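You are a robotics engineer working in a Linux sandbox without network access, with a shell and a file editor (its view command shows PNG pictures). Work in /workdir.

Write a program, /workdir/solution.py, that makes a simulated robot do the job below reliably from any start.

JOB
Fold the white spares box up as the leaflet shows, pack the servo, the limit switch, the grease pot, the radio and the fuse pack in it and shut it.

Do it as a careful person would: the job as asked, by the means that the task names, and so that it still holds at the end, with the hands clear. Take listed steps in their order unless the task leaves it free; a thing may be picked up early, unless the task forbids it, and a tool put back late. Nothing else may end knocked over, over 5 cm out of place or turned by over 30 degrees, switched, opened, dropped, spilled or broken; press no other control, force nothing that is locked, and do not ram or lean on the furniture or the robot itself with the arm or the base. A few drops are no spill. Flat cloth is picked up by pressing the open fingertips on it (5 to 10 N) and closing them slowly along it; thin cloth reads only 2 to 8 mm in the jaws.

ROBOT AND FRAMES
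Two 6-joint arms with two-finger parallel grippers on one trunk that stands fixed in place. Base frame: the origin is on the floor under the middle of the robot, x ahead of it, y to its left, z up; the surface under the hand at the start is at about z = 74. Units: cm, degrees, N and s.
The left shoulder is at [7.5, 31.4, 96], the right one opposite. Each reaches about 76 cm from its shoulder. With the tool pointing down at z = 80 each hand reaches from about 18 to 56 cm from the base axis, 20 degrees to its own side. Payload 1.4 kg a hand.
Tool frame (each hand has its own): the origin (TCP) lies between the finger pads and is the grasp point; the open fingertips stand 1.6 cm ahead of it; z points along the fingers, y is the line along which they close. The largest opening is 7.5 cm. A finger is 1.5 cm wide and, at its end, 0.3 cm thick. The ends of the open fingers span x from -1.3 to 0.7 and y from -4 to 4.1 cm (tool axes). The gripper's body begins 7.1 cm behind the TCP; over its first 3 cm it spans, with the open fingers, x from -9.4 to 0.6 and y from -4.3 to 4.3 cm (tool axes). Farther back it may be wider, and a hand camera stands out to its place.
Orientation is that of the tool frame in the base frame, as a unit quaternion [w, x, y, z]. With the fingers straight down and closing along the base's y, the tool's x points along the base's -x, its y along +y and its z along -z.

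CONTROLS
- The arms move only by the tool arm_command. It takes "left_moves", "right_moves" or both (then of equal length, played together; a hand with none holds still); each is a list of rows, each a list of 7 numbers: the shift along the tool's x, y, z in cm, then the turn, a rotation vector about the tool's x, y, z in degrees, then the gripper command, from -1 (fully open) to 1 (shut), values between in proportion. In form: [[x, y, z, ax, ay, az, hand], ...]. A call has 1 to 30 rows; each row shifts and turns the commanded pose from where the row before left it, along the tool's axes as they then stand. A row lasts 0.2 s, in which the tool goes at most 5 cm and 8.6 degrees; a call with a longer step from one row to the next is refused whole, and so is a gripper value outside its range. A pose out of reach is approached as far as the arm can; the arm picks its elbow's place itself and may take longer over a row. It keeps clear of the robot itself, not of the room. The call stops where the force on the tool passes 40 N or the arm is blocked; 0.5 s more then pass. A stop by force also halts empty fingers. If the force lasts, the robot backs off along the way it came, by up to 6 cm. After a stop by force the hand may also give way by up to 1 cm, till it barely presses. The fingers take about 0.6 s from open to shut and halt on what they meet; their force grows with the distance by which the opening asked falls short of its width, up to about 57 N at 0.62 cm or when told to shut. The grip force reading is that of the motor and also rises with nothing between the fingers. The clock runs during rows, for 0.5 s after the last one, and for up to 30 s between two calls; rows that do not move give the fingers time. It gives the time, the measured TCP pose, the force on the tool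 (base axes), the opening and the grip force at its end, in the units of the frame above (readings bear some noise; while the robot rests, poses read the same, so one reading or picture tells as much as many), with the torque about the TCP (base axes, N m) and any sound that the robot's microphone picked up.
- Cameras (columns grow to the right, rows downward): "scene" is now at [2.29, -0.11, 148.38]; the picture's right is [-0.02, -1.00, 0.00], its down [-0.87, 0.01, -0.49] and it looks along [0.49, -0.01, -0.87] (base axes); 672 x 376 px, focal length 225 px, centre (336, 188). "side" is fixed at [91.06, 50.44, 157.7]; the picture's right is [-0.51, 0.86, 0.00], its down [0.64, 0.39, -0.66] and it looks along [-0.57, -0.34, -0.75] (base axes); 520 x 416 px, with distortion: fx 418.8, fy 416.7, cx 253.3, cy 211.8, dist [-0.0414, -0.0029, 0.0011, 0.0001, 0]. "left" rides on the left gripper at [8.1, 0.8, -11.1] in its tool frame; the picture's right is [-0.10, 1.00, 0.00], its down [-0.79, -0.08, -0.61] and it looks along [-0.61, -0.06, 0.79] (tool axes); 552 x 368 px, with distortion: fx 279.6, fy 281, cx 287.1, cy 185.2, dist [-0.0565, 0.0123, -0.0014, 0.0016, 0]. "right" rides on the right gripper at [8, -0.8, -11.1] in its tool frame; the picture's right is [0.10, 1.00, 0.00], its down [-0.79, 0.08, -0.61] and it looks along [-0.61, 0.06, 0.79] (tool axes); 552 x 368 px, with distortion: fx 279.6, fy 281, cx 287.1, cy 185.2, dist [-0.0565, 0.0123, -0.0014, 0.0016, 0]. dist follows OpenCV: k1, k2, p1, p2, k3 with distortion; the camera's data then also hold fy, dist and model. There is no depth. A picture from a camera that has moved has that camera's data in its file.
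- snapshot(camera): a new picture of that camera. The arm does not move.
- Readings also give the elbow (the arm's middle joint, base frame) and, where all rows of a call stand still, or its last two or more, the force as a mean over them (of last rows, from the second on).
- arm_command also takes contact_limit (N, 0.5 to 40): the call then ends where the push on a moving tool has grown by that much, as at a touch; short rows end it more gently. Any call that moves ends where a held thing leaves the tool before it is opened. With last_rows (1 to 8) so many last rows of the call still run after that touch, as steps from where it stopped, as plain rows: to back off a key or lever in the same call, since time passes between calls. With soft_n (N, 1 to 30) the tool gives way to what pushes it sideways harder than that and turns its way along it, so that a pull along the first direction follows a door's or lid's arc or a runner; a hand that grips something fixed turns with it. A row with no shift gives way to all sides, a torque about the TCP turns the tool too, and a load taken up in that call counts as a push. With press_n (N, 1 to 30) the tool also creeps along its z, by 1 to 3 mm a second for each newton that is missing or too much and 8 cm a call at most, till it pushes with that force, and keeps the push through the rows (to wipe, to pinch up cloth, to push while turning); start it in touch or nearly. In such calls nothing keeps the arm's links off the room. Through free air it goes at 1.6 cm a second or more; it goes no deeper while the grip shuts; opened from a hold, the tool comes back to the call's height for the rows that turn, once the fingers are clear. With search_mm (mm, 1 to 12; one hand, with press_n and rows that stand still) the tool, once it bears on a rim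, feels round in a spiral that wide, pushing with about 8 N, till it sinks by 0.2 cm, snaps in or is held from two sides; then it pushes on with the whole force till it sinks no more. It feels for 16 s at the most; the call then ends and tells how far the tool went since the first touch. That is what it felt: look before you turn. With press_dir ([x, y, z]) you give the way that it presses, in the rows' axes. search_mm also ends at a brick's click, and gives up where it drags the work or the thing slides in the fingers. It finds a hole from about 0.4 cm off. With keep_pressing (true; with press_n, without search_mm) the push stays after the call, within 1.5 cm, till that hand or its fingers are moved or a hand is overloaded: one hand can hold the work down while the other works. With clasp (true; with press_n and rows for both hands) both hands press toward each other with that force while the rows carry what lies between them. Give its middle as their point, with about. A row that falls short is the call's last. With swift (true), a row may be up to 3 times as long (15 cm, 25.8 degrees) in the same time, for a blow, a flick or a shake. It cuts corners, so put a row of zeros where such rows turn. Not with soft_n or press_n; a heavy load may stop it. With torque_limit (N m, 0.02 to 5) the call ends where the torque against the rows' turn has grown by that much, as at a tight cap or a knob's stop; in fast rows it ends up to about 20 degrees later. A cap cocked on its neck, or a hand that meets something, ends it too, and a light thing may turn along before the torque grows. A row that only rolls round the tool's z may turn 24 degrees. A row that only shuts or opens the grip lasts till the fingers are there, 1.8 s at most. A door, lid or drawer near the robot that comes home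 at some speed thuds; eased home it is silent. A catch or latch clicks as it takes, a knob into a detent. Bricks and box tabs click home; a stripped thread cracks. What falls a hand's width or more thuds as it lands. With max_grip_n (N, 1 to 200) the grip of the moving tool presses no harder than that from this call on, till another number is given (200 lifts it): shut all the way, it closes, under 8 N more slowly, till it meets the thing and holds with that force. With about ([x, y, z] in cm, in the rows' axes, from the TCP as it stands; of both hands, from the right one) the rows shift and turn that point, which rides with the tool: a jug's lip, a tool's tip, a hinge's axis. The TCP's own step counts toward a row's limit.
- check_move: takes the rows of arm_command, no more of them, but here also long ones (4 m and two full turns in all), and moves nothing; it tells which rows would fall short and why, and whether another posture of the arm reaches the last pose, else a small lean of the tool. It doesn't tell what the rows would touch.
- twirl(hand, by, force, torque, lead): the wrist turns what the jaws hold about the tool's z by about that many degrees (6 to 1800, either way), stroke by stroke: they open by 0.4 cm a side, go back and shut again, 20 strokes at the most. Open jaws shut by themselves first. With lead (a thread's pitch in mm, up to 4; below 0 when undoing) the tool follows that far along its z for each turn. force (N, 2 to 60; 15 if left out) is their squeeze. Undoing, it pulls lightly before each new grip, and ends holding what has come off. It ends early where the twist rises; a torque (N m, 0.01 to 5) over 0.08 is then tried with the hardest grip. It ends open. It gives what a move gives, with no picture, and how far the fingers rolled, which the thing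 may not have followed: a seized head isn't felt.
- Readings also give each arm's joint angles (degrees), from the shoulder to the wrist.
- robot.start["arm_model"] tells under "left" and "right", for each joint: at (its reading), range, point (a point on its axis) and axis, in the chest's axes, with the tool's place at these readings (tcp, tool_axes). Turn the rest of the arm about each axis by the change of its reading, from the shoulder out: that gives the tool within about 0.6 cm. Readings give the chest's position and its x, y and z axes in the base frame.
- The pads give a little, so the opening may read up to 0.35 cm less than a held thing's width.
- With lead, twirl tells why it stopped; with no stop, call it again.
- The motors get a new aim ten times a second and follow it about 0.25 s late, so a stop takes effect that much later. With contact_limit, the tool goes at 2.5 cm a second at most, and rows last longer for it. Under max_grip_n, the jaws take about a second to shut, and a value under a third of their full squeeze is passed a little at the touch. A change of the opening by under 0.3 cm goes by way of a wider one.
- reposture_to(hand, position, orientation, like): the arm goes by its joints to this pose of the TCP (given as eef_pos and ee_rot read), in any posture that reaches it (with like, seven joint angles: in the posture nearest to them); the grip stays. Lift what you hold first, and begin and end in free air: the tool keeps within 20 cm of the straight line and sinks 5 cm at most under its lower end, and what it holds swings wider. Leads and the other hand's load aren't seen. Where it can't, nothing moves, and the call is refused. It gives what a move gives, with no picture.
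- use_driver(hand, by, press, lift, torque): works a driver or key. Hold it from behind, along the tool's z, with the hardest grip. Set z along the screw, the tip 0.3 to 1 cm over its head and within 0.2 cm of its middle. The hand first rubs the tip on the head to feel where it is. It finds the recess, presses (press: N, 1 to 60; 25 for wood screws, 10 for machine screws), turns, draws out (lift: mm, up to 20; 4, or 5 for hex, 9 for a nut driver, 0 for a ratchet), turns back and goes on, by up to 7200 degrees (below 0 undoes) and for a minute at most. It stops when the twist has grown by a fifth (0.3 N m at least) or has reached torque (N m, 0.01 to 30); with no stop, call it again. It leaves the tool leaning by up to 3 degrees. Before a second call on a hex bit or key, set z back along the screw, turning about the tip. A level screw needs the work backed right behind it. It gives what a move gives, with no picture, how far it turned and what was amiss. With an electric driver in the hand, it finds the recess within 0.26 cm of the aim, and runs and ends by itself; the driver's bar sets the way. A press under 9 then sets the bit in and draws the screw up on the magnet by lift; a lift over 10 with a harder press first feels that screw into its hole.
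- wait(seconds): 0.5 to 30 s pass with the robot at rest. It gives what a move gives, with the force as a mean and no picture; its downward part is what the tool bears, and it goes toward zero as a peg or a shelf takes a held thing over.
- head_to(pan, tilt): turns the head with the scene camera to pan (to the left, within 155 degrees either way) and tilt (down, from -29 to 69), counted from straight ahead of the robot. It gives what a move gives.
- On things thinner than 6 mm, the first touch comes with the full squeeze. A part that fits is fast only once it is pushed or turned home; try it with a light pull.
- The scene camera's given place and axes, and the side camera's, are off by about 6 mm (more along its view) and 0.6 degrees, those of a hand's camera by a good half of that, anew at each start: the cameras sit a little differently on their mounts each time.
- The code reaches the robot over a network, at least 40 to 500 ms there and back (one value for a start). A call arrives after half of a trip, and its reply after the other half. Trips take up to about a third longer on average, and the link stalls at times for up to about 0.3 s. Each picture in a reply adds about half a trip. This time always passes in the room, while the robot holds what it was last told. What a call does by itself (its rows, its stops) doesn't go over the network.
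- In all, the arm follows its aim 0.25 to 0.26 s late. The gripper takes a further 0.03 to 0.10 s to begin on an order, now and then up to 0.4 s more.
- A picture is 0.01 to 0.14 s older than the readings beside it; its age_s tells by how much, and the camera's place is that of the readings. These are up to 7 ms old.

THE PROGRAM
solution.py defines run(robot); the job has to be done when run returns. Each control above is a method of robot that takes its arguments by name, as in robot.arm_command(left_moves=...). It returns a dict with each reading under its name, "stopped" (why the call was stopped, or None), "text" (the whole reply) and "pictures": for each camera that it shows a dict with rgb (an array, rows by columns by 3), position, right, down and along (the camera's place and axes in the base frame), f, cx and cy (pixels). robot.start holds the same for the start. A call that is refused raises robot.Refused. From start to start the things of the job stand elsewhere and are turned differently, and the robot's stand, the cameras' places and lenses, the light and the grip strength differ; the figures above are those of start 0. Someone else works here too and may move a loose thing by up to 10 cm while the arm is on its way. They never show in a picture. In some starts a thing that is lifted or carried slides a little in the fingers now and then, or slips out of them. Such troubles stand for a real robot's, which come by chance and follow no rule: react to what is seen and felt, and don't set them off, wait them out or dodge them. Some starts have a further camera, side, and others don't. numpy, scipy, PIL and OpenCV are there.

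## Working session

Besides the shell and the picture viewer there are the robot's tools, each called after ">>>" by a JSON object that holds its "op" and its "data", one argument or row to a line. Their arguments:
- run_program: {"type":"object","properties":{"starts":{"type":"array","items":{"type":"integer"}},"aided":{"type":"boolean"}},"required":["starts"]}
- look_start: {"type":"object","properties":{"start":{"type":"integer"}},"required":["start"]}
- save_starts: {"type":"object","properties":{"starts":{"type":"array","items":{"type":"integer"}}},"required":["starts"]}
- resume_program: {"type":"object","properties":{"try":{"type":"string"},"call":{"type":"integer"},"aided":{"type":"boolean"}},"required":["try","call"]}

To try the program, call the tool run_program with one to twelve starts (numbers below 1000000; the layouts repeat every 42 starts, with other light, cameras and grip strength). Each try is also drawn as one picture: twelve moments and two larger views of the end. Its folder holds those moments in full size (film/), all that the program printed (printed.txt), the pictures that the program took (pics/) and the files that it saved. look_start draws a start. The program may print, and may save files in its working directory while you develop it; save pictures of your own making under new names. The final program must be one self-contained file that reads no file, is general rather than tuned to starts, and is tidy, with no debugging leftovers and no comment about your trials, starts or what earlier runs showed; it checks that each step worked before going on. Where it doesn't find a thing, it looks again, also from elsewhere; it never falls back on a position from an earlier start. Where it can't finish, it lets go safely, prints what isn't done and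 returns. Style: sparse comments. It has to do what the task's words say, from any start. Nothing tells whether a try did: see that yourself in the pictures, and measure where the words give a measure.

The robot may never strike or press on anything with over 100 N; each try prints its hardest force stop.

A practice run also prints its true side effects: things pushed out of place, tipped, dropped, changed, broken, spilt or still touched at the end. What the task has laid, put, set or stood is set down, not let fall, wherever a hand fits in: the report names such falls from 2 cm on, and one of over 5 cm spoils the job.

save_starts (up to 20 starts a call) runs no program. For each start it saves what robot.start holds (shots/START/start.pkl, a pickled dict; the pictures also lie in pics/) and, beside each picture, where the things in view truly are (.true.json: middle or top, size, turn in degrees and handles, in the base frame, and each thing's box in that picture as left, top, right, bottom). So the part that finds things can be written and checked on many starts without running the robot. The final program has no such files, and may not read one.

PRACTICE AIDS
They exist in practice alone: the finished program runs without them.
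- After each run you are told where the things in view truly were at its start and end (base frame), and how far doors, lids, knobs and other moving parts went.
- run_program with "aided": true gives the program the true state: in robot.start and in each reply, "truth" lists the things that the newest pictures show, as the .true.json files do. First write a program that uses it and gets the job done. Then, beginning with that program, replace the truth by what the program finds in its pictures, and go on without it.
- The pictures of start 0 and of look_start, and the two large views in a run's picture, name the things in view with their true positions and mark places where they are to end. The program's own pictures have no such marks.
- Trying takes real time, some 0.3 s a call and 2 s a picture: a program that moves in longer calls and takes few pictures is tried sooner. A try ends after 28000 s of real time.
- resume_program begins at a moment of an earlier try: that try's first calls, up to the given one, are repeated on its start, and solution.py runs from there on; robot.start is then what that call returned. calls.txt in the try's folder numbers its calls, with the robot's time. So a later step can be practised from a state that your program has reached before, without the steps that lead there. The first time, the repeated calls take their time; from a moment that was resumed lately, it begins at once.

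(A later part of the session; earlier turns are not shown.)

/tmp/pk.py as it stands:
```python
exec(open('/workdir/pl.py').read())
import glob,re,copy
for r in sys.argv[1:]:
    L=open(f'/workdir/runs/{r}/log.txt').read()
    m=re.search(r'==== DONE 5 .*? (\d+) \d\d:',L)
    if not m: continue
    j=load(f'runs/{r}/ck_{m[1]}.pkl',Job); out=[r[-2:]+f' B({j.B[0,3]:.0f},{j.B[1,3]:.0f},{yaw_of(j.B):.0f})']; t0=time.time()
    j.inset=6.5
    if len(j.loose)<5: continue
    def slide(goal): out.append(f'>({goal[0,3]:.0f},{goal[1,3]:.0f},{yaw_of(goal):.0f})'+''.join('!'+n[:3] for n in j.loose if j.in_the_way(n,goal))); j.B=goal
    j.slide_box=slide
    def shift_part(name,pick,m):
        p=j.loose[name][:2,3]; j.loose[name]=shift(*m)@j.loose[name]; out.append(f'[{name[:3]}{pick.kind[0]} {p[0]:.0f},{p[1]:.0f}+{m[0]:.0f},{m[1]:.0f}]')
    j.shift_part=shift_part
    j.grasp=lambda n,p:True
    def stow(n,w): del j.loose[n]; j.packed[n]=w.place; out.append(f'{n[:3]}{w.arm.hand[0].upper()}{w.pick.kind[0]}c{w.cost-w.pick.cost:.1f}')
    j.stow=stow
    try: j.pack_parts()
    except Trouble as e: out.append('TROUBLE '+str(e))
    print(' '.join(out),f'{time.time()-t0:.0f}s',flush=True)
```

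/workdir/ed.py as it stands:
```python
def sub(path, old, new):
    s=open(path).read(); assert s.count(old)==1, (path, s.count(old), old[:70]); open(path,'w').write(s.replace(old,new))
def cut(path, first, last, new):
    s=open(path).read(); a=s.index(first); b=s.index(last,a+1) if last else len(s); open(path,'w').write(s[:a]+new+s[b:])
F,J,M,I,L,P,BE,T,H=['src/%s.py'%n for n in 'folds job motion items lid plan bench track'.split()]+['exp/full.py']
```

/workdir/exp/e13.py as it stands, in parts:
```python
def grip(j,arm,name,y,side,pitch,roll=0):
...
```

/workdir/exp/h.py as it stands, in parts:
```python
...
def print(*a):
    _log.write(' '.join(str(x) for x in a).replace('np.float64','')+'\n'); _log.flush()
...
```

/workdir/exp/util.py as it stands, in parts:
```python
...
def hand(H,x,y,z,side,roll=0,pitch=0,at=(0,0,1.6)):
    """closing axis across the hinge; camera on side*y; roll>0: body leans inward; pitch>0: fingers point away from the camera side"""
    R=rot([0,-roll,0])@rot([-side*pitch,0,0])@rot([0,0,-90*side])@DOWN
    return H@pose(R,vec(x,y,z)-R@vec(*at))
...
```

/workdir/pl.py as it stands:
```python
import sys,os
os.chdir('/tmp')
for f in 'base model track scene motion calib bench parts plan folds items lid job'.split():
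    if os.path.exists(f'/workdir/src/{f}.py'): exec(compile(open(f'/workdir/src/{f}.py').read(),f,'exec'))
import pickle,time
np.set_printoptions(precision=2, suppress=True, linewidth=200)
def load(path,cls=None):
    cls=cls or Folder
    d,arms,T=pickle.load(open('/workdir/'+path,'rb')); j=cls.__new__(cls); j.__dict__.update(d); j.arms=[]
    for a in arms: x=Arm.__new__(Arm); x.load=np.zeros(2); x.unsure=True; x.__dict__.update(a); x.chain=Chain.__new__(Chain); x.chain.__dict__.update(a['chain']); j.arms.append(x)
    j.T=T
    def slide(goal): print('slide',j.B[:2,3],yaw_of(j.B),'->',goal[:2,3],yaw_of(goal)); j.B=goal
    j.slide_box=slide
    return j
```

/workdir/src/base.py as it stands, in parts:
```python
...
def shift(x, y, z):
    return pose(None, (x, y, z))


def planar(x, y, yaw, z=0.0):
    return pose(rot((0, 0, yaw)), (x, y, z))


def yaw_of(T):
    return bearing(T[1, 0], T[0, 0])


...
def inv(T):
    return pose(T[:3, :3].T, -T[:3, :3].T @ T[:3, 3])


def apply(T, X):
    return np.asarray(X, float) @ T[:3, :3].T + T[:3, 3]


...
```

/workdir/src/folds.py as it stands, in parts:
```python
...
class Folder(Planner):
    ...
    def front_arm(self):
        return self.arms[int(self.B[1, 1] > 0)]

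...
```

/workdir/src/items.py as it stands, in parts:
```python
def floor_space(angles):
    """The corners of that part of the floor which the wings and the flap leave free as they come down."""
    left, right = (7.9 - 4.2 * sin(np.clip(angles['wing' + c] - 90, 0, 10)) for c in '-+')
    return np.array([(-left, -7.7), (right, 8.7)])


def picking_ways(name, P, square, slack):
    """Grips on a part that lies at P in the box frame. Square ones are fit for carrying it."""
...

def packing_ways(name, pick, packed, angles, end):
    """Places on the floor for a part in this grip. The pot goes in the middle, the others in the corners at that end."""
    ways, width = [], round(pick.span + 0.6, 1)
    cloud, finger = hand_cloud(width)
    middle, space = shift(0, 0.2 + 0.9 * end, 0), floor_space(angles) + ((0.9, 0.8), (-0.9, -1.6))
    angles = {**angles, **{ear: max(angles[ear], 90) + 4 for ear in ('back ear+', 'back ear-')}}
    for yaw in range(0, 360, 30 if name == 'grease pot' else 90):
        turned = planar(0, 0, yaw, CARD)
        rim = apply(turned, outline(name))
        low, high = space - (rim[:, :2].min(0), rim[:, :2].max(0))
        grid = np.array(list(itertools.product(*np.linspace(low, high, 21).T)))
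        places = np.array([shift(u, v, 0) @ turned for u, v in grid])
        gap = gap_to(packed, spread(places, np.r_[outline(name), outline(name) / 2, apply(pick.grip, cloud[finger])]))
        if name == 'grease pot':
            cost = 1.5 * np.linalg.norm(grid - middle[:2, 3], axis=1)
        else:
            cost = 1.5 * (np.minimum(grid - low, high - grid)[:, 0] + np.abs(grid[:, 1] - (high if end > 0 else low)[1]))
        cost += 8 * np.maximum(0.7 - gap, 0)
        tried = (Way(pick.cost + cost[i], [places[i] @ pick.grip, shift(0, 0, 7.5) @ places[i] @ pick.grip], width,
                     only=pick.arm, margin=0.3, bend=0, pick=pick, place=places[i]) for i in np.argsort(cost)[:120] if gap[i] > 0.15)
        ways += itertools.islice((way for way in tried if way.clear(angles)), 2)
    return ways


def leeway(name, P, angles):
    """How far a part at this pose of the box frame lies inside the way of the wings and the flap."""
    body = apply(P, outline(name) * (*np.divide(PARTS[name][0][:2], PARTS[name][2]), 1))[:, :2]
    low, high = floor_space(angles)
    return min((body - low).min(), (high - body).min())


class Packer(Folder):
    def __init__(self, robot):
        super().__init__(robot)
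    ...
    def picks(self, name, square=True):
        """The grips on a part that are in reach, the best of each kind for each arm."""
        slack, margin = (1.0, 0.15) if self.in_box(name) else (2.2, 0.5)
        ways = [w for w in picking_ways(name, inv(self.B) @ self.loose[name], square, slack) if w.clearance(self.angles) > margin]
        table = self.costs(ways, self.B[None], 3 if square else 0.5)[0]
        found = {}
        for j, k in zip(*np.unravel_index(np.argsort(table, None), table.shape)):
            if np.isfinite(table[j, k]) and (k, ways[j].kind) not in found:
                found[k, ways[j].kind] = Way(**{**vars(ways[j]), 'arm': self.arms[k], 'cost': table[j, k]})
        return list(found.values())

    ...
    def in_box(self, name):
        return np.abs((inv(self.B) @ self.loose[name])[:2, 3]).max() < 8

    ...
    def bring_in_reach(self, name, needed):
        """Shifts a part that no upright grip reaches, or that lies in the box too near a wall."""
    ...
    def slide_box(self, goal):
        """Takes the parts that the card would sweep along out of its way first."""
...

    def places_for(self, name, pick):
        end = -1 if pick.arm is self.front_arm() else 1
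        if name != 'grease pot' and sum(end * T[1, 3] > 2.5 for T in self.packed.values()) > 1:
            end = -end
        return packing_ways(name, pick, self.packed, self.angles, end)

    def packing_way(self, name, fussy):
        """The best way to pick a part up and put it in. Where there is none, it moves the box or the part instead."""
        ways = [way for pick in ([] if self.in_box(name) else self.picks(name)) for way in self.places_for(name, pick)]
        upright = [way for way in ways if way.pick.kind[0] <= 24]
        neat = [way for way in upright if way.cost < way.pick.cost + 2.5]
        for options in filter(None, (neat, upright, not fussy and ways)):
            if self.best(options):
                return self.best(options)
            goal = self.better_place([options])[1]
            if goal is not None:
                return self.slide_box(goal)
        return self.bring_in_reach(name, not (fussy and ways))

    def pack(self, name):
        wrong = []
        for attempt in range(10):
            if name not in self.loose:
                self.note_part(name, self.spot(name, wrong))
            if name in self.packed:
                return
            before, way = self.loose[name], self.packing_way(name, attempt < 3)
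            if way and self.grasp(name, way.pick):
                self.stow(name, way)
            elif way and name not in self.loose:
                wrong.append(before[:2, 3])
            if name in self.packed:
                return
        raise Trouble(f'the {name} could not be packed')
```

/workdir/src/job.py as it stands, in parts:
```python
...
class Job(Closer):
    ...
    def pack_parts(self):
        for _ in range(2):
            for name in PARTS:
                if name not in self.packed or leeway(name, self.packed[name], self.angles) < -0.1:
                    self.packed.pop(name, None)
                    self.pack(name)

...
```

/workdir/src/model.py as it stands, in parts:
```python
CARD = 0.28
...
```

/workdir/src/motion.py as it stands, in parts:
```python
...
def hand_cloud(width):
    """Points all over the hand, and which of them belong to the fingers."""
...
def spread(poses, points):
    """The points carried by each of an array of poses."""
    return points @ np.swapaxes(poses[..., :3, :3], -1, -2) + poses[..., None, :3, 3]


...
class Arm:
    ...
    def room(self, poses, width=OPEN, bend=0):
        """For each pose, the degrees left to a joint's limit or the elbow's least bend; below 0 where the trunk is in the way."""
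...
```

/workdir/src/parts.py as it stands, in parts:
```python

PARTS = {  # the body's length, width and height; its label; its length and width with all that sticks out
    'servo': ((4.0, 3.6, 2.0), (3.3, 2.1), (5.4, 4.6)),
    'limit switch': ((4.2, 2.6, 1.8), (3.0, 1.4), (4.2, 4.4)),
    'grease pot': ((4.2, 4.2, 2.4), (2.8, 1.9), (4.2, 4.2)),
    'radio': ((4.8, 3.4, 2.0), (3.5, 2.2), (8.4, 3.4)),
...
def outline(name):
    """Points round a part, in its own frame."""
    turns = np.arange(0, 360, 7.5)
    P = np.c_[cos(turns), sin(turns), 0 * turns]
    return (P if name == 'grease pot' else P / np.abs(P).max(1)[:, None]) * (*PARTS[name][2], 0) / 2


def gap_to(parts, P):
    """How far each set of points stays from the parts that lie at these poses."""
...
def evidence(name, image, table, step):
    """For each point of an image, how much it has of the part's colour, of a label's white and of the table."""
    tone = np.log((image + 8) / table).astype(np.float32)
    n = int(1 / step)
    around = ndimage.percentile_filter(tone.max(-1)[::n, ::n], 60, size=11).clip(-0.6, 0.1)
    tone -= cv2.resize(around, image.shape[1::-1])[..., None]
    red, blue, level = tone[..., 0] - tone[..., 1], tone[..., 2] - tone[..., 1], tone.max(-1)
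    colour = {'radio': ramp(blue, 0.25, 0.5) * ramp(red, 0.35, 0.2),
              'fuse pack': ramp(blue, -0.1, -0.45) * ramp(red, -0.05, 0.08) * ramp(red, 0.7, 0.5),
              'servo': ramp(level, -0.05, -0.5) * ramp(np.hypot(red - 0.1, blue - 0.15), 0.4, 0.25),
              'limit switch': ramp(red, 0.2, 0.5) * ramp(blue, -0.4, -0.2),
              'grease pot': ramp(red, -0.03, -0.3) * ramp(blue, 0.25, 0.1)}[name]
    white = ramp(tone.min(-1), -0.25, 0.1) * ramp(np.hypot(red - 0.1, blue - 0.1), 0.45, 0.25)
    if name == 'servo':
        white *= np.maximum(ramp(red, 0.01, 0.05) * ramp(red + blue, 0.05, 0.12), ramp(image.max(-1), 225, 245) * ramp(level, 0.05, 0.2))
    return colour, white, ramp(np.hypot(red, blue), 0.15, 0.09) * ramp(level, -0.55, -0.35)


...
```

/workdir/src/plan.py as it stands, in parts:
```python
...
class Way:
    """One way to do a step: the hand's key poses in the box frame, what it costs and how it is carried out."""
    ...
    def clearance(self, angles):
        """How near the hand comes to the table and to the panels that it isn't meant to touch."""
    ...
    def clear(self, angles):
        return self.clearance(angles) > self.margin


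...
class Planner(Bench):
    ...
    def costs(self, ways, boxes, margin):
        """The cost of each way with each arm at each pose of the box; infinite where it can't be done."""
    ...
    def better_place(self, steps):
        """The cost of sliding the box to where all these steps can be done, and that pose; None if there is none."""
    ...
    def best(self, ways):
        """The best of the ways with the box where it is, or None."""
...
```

```bash
cd /workdir && python3 - <<'EOF'
from ed import *
cut(I,"        slack, margin = (1.0, 0.15)","        table = self.costs(ways","""        slack, margin = (1.0, 0.15) if self.in_box(name) else (2.2, 0.5)
        ways = [w for w in picking_ways(name, inv(self.B) @ self.loose[name], square, slack)
                if w.clearance(self.angles) > margin and gap_to(self.packed, apply(w.poses[1], hand_cloud(w.width)[0])) > 0.1]
""")
cut(I,"    def places_for(self, name, pick):","    def pack(self, name):",'''    def places_for(self, name, pick):
        end, depths = -1 if pick.arm is self.front_arm() else 1, np.array([T[1, 3] for T in self.packed.values()])
        if name == POT:
            end = np.sign(depths.sum())
        elif (end * depths > 2.5).sum() > 1:
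            end = -end
        return packing_ways(name, pick, self.packed, self.angles, end)

    def packing_way(self, name, fussy):
        """The best way to pick a part up and put it in. Where there is none, it moves the box or a part instead."""
        picks = self.picks(name)
        ways = [way for pick in picks for way in self.places_for(name, pick)]
        upright = [way for way in ways if way.pick.kind[0] <= 24]
        neat = [way for way in upright if way.cost < way.pick.cost + 2.5]
        for options in filter(None, (neat, upright, not fussy and ways)):
            if self.best(options):
                return self.best(options)
            goal = None if self.in_box(name) else self.better_place([options])[1]
            if goal is not None:
                return self.slide_box(goal)
        if not upright and any(pick.kind[0] <= 12 for pick in picks) and POT in self.packed and not self.in_box(name):
            self.loose[POT] = self.B @ self.packed.pop(POT)  # it takes up the room, and is set down anew
            return self.pack(POT)
        return self.bring_in_reach(name, not (fussy and ways))

''')
s=open(I).read().replace("name == 'grease pot'","name == POT"); open(I,'w').write(s)
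p='/workdir/src/parts.py'; s=open(p).read().replace("name == 'grease pot'","name == POT").replace("PARTS = {  #","POT = 'grease pot'\nPARTS = {  #").replace("    'grease pot': ((4.2","    POT: ((4.2").replace("              'grease pot': ramp","              POT: ramp"); open(p,'w').write(s)
EOF
OMP_NUM_THREADS=1 python3 - <<'EOF'
exec(open('/workdir/pl.py').read())
j=load('runs/080_start117/ck_829.pkl',Job); out=[]
def slide(goal): out.append(f'>({goal[0,3]:.0f},{goal[1,3]:.0f},{yaw_of(goal):.0f})'); j.B=goal
j.slide_box=slide
def shift_part(name,pick,m):
    p=j.loose[name][:2,3]; j.loose[name]=shift(*m)@j.loose[name]; out.append(f'[{name[:3]}{pick.kind[0]} {p[0]:.0f},{p[1]:.0f}+{m[0]:.0f},{m[1]:.0f}]')
j.shift_part=shift_part; j.grasp=lambda n,p:True
def stow(n,w): del j.loose[n]; j.packed[n]=w.place; out.append(f'{n[:3]}{w.arm.hand[0].upper()}{w.pick.kind[0]}c{w.cost-w.pick.cost:.1f}{w.place[:2,3]}')
j.stow=stow
try: j.pack_parts()
except Trouble as e: out.append('TROUBLE '+str(e))
print(*out)
EOF
./sm 080 86 89 92 95 97 107 112 120 | sed -E 's/np\.[A-Za-z_]+//g; s/ m[01]\.[0-9]+//g; s/grasp //g' | cut -c1-1500
```

```text
greL-15c4.6[-0.83 -1.86] greL0c2.6[-0.83 -0.39] radL12c2.5[ 2.61 -4.67] [fus45 68,40+-16,0] fusL0c2.7[-4.82 -4.2 ]
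start86: |1| [45]s-: l-12→10 l-12→26 >(42.7,-4.9,1) r12→38 l24→73 r-12→76 >(42.8,-3.1,3) [174]s+: r-12→14 r-12→19 r-12→28 r-12→43 r12→75 |2| [268]be-L→91 [287]fe-R→82 [304]fe+R→82 >(42.2,-2.2,11) [338]be+L→90 |3| [358]roll: r12→16 [375]lift front→31,68 >(40.4,-5.2,-16) [413]tuck MOVED 429 box [40.7, -4.4, 74.2] [40.8, -4.0, 77.4] MOVED 430 box [40.8, -4.0, 77.4] [40.4, -3.9, 74.1]→31/38,76/66 [432]tuck→50,114 [495]tuck ♪click, click [535]seat |4| [550]w+: l→23/16 l→28/22 l→41 >(39.0,-3.4,-13) l→80 l→100/94 [661]w-: l→17 l→31 l→31 >(42.3,-3.9,2)→(sh0.67) l→54 l→86 l-12→96 [791]flap: l→13(sh0.69) l→37(sh0.67) l→67(sh0.68) |5| [843]servoR (0, )→(sh0.69)→(sh0.67) [864]limit switchR (24, ) [889]grease potR (24, ) [912]radioL (0, )→(sh0.64)→(sh0.64) >(43.9,0.5,-22) [946]fuse packL (24, False) |6| [967]seat [977]hoist→9,0 >(43.8,-2.4,-3) [1002]seat [1014]raise_back→42,0 |7| NOTE path A cost 1.0 [1033]tuck_flap→90,90 |8|
start89: |1| [45]s+: r→18 r !70FORCE→16 r12→21 r-12→36 r-12→76 [128]s-: r→14 r→15 r12→27 r12→42 r12→71 r12→78 |2| [245]be-L→91 [265]fe+R→82 >(34.3,-6.5,-8) [296]be+L→90 >(38.7,-6.4,-3) [327]fe-R→82 |3| [347]roll: r12→3 r12→28 [382]lift front→37,67 [405]tuck→40,71/65 [425]tuck ♪click, click [470]seat |4| [485]w-: l→13 >(37.2,-11.1,-4) l-12→24 l→22 l→41 l-12→73 l-12→93 [614]w+: l→8 l→27 l→34 l→77 l→94 [704]flap: l→14 l→32 l→68 |5| [753]servoR (0, ) [776]limit switchR (0, False) [796]grease potR (0, ) [799]grease potR (0, ) [819]radioL (12, ) >(38.4,-11.0,-7) [851]fuse packL (24, ) |6| [876]seat [887]hoist→8,3 [901]seat [911]raise_back→40,0 |7| NOTE path A cost 0.0 [929]tuck_flap→85,95 |8|
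start92: |1| [45]s+: r→5 r→23 r→43 r→76 [118]s-: l→14 l12→30 l12→59 l12→76 |2| [194]be+L→89 [212]be-R→90 [233]fe-R→82 [255]fe+R→82 |3| [275]roll: r12→3/9 r12→22 [311]lift front→43,53 >(36.5,1.4,-5) [349]tuck ♪click, click [405]seat |4| [420]w+: l→12 l→33 l→77 l→94 [500]w-: l→8 l→8 l→15 l→27 l→41 l→68 l→88 l→93 [664]flap: l→16 l→43 l→70 |5| [715]servoR (0, ) [736]limit switchR (0, False) [756]grease potR (0, ) [759]grease potR (0, True) [782]radioL (0, )→(sh0.65)→(sh0.66) [803]fuse packL (12, )→(sh0.64) |6| [825]seat [836]hoist→5,6 [849]seat [858]raise_back→43,-2 |7| NOTE path A cost 1.0 [879]tuck_flap→87,93 |8|
start95: |1| [45]s-: l12→16 l24→36 l24→69 >(49.2,5.2,21) l24→79 [140]s+: l24→15 l24→26 l24→57 l24→74 |2| [213]be-R→91 [231]fe-R→83 >(46.2,3.5,20) [263]be+L→90 >(44.1,0.7,-17) [299]fe+R→82 |3| >(45.9,0.4,-5) [335]roll: r24→13 r24→23 [374]lift front→32,63 >(46.0,15.8,-22) NOTE shift radio -4,7 [402]radioL (0, ) MOVED 422 box [45.2, 1.6, 74.1] [45.4, 16.3, 74.1] [427]tuck→70,118/107 [463]tuck→47,104 [523]tuck ♪click, click [586]seat |4| [602]flap: l24→18 l24→37 l12→69 [661]w-: l-12→21/14 >(51.6,2.8,15) l→35 l→72 l24→92 [756]w+: l→17 l→35 l→81 l→94 |5| NOTE shift servo -12,0 [833]servoR (50, False) [851]servoR (24, False) >(50.3,-1.5,17)→(sh0.69) [886]limit switchR (24, ) NOTE shift greas -16,0 [908]grease potR (41, ) [920]grease potR (24, ) [940]radioL (12, ) NOTE shift fuse  -15,-5 [961]fuse packL (41, False) NOTE unblock NOTE shift fuse  -1,-4 [973]fuse packL (0, ) NOTE unblock NOTE shift fuse  1,-2 [985]fuse packL (0, ) NOTE unblock NOTE shift fuse  -1,2 [997]fuse packL (0, ) NOTE unblock NOTE shift fuse  1,-2 [1009]fuse packL (0, ) NOTE unblock NOTE shift fuse  -1,2 [1022]fuse packL (0, ) NOTE unblock NOTE shift fuse  1,-2 [1035]fuse packL (0, ) NOTE unblock NOTE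 shift fuse  -0,2 [1048]fuse packL (0, ) NOTE unblock NOTE shift fuse  0,-2 [1061]fuse packL (0, ) [1073]fuse packL (24, ) |6| [1094]seat [1106]hoist→10,0 [1121]seat [1132]raise_back→35,11 |7| NOTE path A cost 0.0 [1151]tuck_flap→86,95 |8|
start97: |1| [45]s+: l→12 l12→33 l→68 l→78 [117]s-: l→13 l12→40 l12→76 |2| [176]be+L→91 [196]be-R→90 [216]fe-R→82 [235]fe+R→82 |3| [254]roll: r12→10 r12→18 [289]lift front→29,72 [313]lift front→40,69 >(35.4,-2.7,1) [347]tuck ♪click, click [394]seat |4| [409]w+: l→22 l→37 l→78 l→95 [485]w-: l→26 l→39 l→76 l→94 [566]flap: l→14 l→70 |5| [601]servoR (24, ) [626]limit switchR (0, False) [647]grease potR (0, ) [668]radioL (0, )→(sh0.68) [690]fuse packL (0, )→(sh0.67) |6| [712]seat [723]hoist→8,0 [737]seat [748]raise_back→27,22 |7| NOTE path A cost 0.0 [767]tuck_flap→83,97 |8|
start107: |1| [45]s+: l24→15 l24→21 l24→30 l24→62 l12→78 [136]s-: l→14 l12→32 l24→64 l12→76 |2| [213]be+L→89 [231]be-R→90 [249]fe-R→83 >(40.5,-0.9,12) [281]fe+R→82 |3| [301]roll: r12→5 r12→29 [334]lift front→48,54 >(39.3,-1.1,-15) [368]tuck ♪click, click [412]seat |4| [427]w+: l→18 l→24 l→37 l→76 l→93 [526]w-: l→9 l→18 l→18 l→24 l→29 l→38 l→69 >(36.8,-2.4,-9) l→90 [692]flap: l→18 l→29 l→70 |5| NOTE shift servo -16,0 [743]servoR (41, ) [758]servoR (0, ) [778]limit switchR (0, False) [798]grease potR (0, True) [817]radioL (0, ) [838]fuse packL (12, ) [840]fuse packL (12, )→(sh0.67)→(sh0.65) |6| [862]seat [874]hoist→9,3 [887]seat [899]raise_back→39,3 |7| NOTE path A cost 1.0 [920]tuck_flap→88,93 |8|
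start112: |1| [45]s+: r12→16 r12→33 r12→67 r→78 [117]s-: r→15 r24→27 r24→49 r24→76 |2| [199]be-L→92 [221]fe-R→82 [242]fe+R→81 >(39.4,0.5,-1) [277]be+L→89 |3| [296]roll: r12→3/9 r12→29 [332]lift front→45,55 >(38.2,-1.4,-12) [368]tuck ♪click, click [414]seat |4| [429]w+: l→23/17 l→39 l→75 l→94 [507]w-: l→7 l→7 l→13 l→33 l→47 l→73 l→91 [642]flap: l→17 l→73 |5| [675]servoR (0, ) [701]limit switchR (0, False) [723]grease potR (24, True) [748]radioL (24, ) [770]fuse packL (12, )→(sh0.69) |6| [792]seat [805]hoist→12,-2 [818]seat [828]raise_back→43,2 |7| NOTE path A cost 1.0 [847]tuck_flap→85,94 |8|
start120: |1| [45]s+: l24→17 l24→31 r-12→62 r→73 r !139FORCE→78 [142]s-: r→14 l24→30 l24→62 l24→76 |2| [223]be-R→91 [241]fe-R→82 >(41.9,-1.1,11) [273]be+L→89 [293]fe+R→82 |3| [315]roll: r12→5 r12→26 [351]lift front→34,68 >(37.6,-3.2,-10) [386]tuck ♪click, click [427]seat |4| [441]w+: l→26 l→49 l→92 [501]w-: l→6 l→7 l→13 l→35 l→54 l→80 l-12→94 [643]flap: l→19(sh0.69) l→38 l→74 |5| [695]servoR (0, ) [717]limit switchR (0, False) [736]grease potR (0, ) [756]radioL (0, )→(sh0.65) >(33.0,-9.7,19) >(35.4,-9.2,23) [805]fuse packL (12, False) |6| [828]seat [841]hoist→-6,4 [856]seat [866]hoist→19,-7 >(39.0,-9.5,14) [894]seat [904]raise_back→44,-5 |7| NOTE path A cost 0.0 [924]tuck_flap→85,95 |8|
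```

```bash
cd /workdir && OMP_NUM_THREADS=1 python3 - <<'EOF'
exec(open('/workdir/pl.py').read())
import glob
cks=sorted(glob.glob('/workdir/runs/080_start95/ck_*'),key=lambda s:int(s.split('_')[-1][:-4])); n='fuse pack'
for ck in [c for c in cks if 970<int(c.split('_')[-1][:-4])<1075][::8]:
    j=load(ck[9:],Job)
    print(ck[-9:],j.B[:2,3],yaw_of(j.B),j.edge,j.inset,{k[:3]:(P[:2,3],round(yaw_of(P))) for k,P in j.packed.items()},j.loose[n][:2,3],yaw_of(j.loose[n]),{k:round(a) for k,a in j.angles.items() if 'ear' in k or 'side' in k or 'wing' in k})
    for p in j.picks(n):
        ws=j.places_for(n,p); print(p.arm.hand,p.kind[0],bool(p.kind[1]),round(p.cost,1),[(w.place[:2,3],round(yaw_of(w.place)),round(float(w.cost-p.cost),1),round(float(p.arm.room(j.B@w.poses,w.width).min()))) for w in ws])
EOF
```

```text
k_972.pkl [50.3  -1.33] 16.68120113321571 37.5 6.5 {'ser': (array([-4.49, -3.85]), 87), 'lim': (array([ 4.65, -4.01]), -1), 'gre': (array([1.28, 0.38]), 151), 'rad': (array([-2.49,  4.67]), -1)} [60.47 55.77] 132.0 {'side+': 90, 'front ear+': 90, 'back ear+': 89, 'wing+': 95, 'side-': 89, 'front ear-': 89, 'back ear-': 89, 'wing-': 88}
left 41 False 5.4 []
left 33 False 5.7 []
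_1072.pkl [50.32 -1.43] 16.78593978219242 37.5 6.5 {'ser': (array([-4.49, -3.85]), 87), 'lim': (array([ 4.65, -4.01]), -1), 'gre': (array([1.28, 0.38]), 151), 'rad': (array([-2.49,  4.67]), -1)} [45.15 45.89] 132.0 {'side+': 90, 'front ear+': 90, 'back ear+': 89, 'wing+': 94, 'side-': 89, 'front ear-': 89, 'back ear-': 90, 'wing-': 91}
left 0 True 0.0 [(array([4.91, 4.4 ]), -90, 4.4, -29)]
left 12 True 1.0 [(array([4.91, 4.4 ]), 90, 4.4, -10), (array([4.91, 4.4 ]), -90, 4.4, -17)]
left -15 True 1.2 []
left 24 True 2.0 [(array([4.91, 4.4 ]), 90, 4.4, 8), (array([4.91, 4.4 ]), -90, 4.4, -35)]
left 0 False 2.0 []
left 33 True 2.8 [(array([4.91, 4.4 ]), 90, 4.4, 21)]
left 12 False 3.0 []
left 41 True 3.4 [(array([4.91, 4.4 ]), 90, 4.4, 33)]
left 24 False 4.0 []
left 33 False 4.8 []
left 41 False 5.4 []
```

```bash
cd /workdir && python3 - <<'EOF'
from ed import *
cut(I,"def packing_ways(name, pick, packed, angles, end):","def leeway",'''def packing_ways(name, pick, packed, angles, end):
    """Places on the floor for a part in this grip. The pot goes in the middle, the others in the corners at that end."""
    ways, width = [], round(pick.span + 0.6, 1)
    cloud, finger = hand_cloud(width)
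    space = floor_space(angles) + ((0.9, 0.8), (-0.9, -1.6))
    angles = {**angles, **{ear: max(angles[ear], 90) + 4 for ear in ('back ear+', 'back ear-')}}

    def way_to(place, cost=0):
        return Way(pick.cost + cost, [place @ pick.grip, shift(0, 0, 7.5) @ place @ pick.grip], width,
                   only=pick.arm, margin=0.2, bend=0, pick=pick, place=place)

    for yaw in range(0, 360, 30 if name == POT else 90):
        turned = planar(0, 0, yaw, CARD)
        rim = apply(turned, outline(name))
        low, high = corners = space - (rim[:, :2].min(0), rim[:, :2].max(0))
        for corner, axis in itertools.product(corners, np.eye(2)):
            while abs(corner @ axis) > 2 and not way_to(shift(*corner * axis, 0) @ turned).clear(angles):
                corner -= 0.2 * np.sign(corner) * axis
        grid = np.array(list(itertools.product(*np.linspace(low, high, 21).T)))
        places = np.array([shift(u, v, 0) @ turned for u, v in grid])
        gap = gap_to(packed, spread(places, np.r_[outline(name), outline(name) / 2, apply(pick.grip, cloud[finger])]))
        if name == POT:
            cost = 1.5 * np.linalg.norm(grid - (0, 0.2 + 1.2 * end), axis=1)
        else:
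            ideal = space - (rim[:, :2].min(0), rim[:, :2].max(0))
            cost = 1.5 * (np.minimum(grid - ideal[0], ideal[1] - grid)[:, 0] + np.abs(grid[:, 1] - ideal[int(end > 0), 1]))
        cost += 8 * np.maximum(0.5 - gap, 0)
        tried = (way_to(places[i], cost[i]) for i in np.argsort(cost)[:150] if gap[i] > 0.1)
        ways += itertools.islice((way for way in tried if way.clear(angles)), 2)
    return ways


''')
sub(I,"""        low, high = corners = space - (rim[:, :2].min(0), rim[:, :2].max(0))
        for corner, axis in itertools.product(corners, np.eye(2)):""","""        ideal = space - (rim[:, :2].min(0), rim[:, :2].max(0))
        low, high = ideal.copy()
        for corner, axis in itertools.product((low, high), np.eye(2)):""")
sub(I,"""            ideal = space - (rim[:, :2].min(0), rim[:, :2].max(0))
            cost""","            cost")
s=open('/tmp/pk.py').read().replace("c{w.cost-w.pick.cost:.1f}')","c{w.cost-w.pick.cost:.1f}'+(f'({w.place[0,3]:.1f},{w.place[1,3]:.1f})' if n==POT else ''))").replace("j.packed[n]=w.place;","j.packed[n]=shift(*rng.normal(0,0.3,2),0)@w.place;").replace("import glob,re,copy","import glob,re,copy; rng=np.random.default_rng(1)")
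open('/tmp/pk.py','w').write(s)
EOF
(OMP_NUM_THREADS=1 python3 /tmp/pk.py 080_start117 080_start86 080_start89 080_start92 079_start75 080_start93 080_start97 079_start54 > /tmp/o1 2>&1 &  OMP_NUM_THREADS=1 python3 /tmp/pk.py 080_start95 080_start120 080_start107 080_start112 079_start53 079_start76 079_start46 > /tmp/o2 2>&1; wait); cat /tmp/o1 /tmp/o2
```

```text
17 B(41,21,175) serR24c0.0 >(41,15,169) limR24c0.0 greR24c1.7(-0.2,0.3) [rad41 59,51+-12,-10] radL0c0.0 [fus45 68,40+-16,0] fusL0c0.0 16s
86 B(42,-6,2) serR0c0.0 limR24c0.0 greR24c1.3(0.5,-0.3) radL0c0.3 fusL24c0.0 6s
89 B(38,-14,-6) serR0c0.0 limR0c0.0 greR0c0.7(0.4,-0.8) radL12c1.1 fusL24c0.0 10s
92 B(38,-2,-9) serR0c0.0 limR0c0.0 greR0c1.7(-0.1,0.1) radL0c0.0 fusL12c0.0 11s
75 B(44,21,176) >(44,18,176) serR24c0.0 >(42,12,170) limR24c0.0 greR24c2.4(-0.6,-0.1) [rad41 59,51+-12,-10] radL0c0.0 [fus45 68,41+-16,0] fusL0c0.0 17s
93 B(42,-5,1) serR0c0.0 [lim50 74,-14+-6,-5] [lim41 68,-20+-8,0] limR24c0.0 greR0c1.0(0.1,-0.4) radL0c0.0 fusL24c0.0 11s
97 B(36,-5,0) serR24c0.0 limR0c0.0 greR0c1.7(-0.8,-0.2) radL0c0.7 fusL0c1.0 7s
54 B(38,-19,0) serR0c0.0 limR0c0.3 greR0c0.3(-0.2,-1.2) radL24c0.3 >(38,-16,6) fusL24c0.0 11s
95 B(52,2,16) [ser50 71,-12+-12,0] [ser33 59,-12+-15,-5] serR0c0.9 >(48,-1,16) limR24c0.0 [gre41 68,-20+-16,0] greR24c0.5(0.3,-1.1) radL0c0.7 [fus41 60,55+-15,-5] fusL24c0.0 22s
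20 B(37,-6,-11) serR0c0.0 limR0c0.0 greR0c1.1(0.6,-0.5) radL0c0.3 fusL12c0.0 10s
07 B(36,-5,-10) [ser41 66,-19+-16,0] serR0c0.0 limR0c0.0 greR0c1.0(0.3,-0.4) radL0c0.3 fusL12c0.0 13s
12 B(38,-3,-11) serR0c0.0 limR0c0.0 greR24c1.5(-0.1,-0.1) radL24c0.0 fusL0c0.0 8s
53 B(54,-5,17) >(52,4,17) [ser50 71,-12+-12,0] serR24c0.6 >(48,1,17) limR24c0.6 [gre41 68,-20+-16,0] greR24c0.9(-0.1,-0.9) radL0c0.7 [fus41 60,56+-15,-5] fusL24c0.0 18s
76 B(49,-11,14) [ser50 73,-34+-12,10] serR24c0.0 limR24c0.6 greR0c1.1(0.4,-0.4) radL24c0.4 [fus33 66,32+-16,0] >(47,-8,20) fusL24c0.0 11s
46 B(40,5,-0) serR0c0.0 limR24c0.3 greR0c1.3(0.6,-0.5) radL0c0.3 [fus50 67,45+-6,-10] fusL24c0.0 11s
```

```bash
cd /workdir && cat b && cat b2 && wc -l src/*.py && grep -n "self.seen\|REFUSED" src/*.py
```

```text
#!/bin/bash
cd /workdir; out=""; for f in "$@"; do out="$out $f"; done; cat $out > solution.py; python3 -m py_compile solution.py
#!/bin/bash
cd /workdir; ./b src/{base,model,track,scene,motion,calib,bench,parts,plan,folds}.py src/items.py src/lid.py $(ls src/job.py 2>/dev/null) exp/h.py "$@"
   195 src/base.py
   107 src/bench.py
    81 src/calib.py
   438 src/folds.py
   318 src/items.py
   145 src/job.py
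   194 src/lid.py
   115 src/model.py
   285 src/motion.py
    88 src/parts.py
   136 src/plan.py
    53 src/scene.py
   190 src/track.py
  2345 total
src/bench.py:96:        self.seen(views, changed, slide)
src/bench.py:102:            self.seen(views, changed, slide)
src/motion.py:255:            print('REFUSED', e)
```

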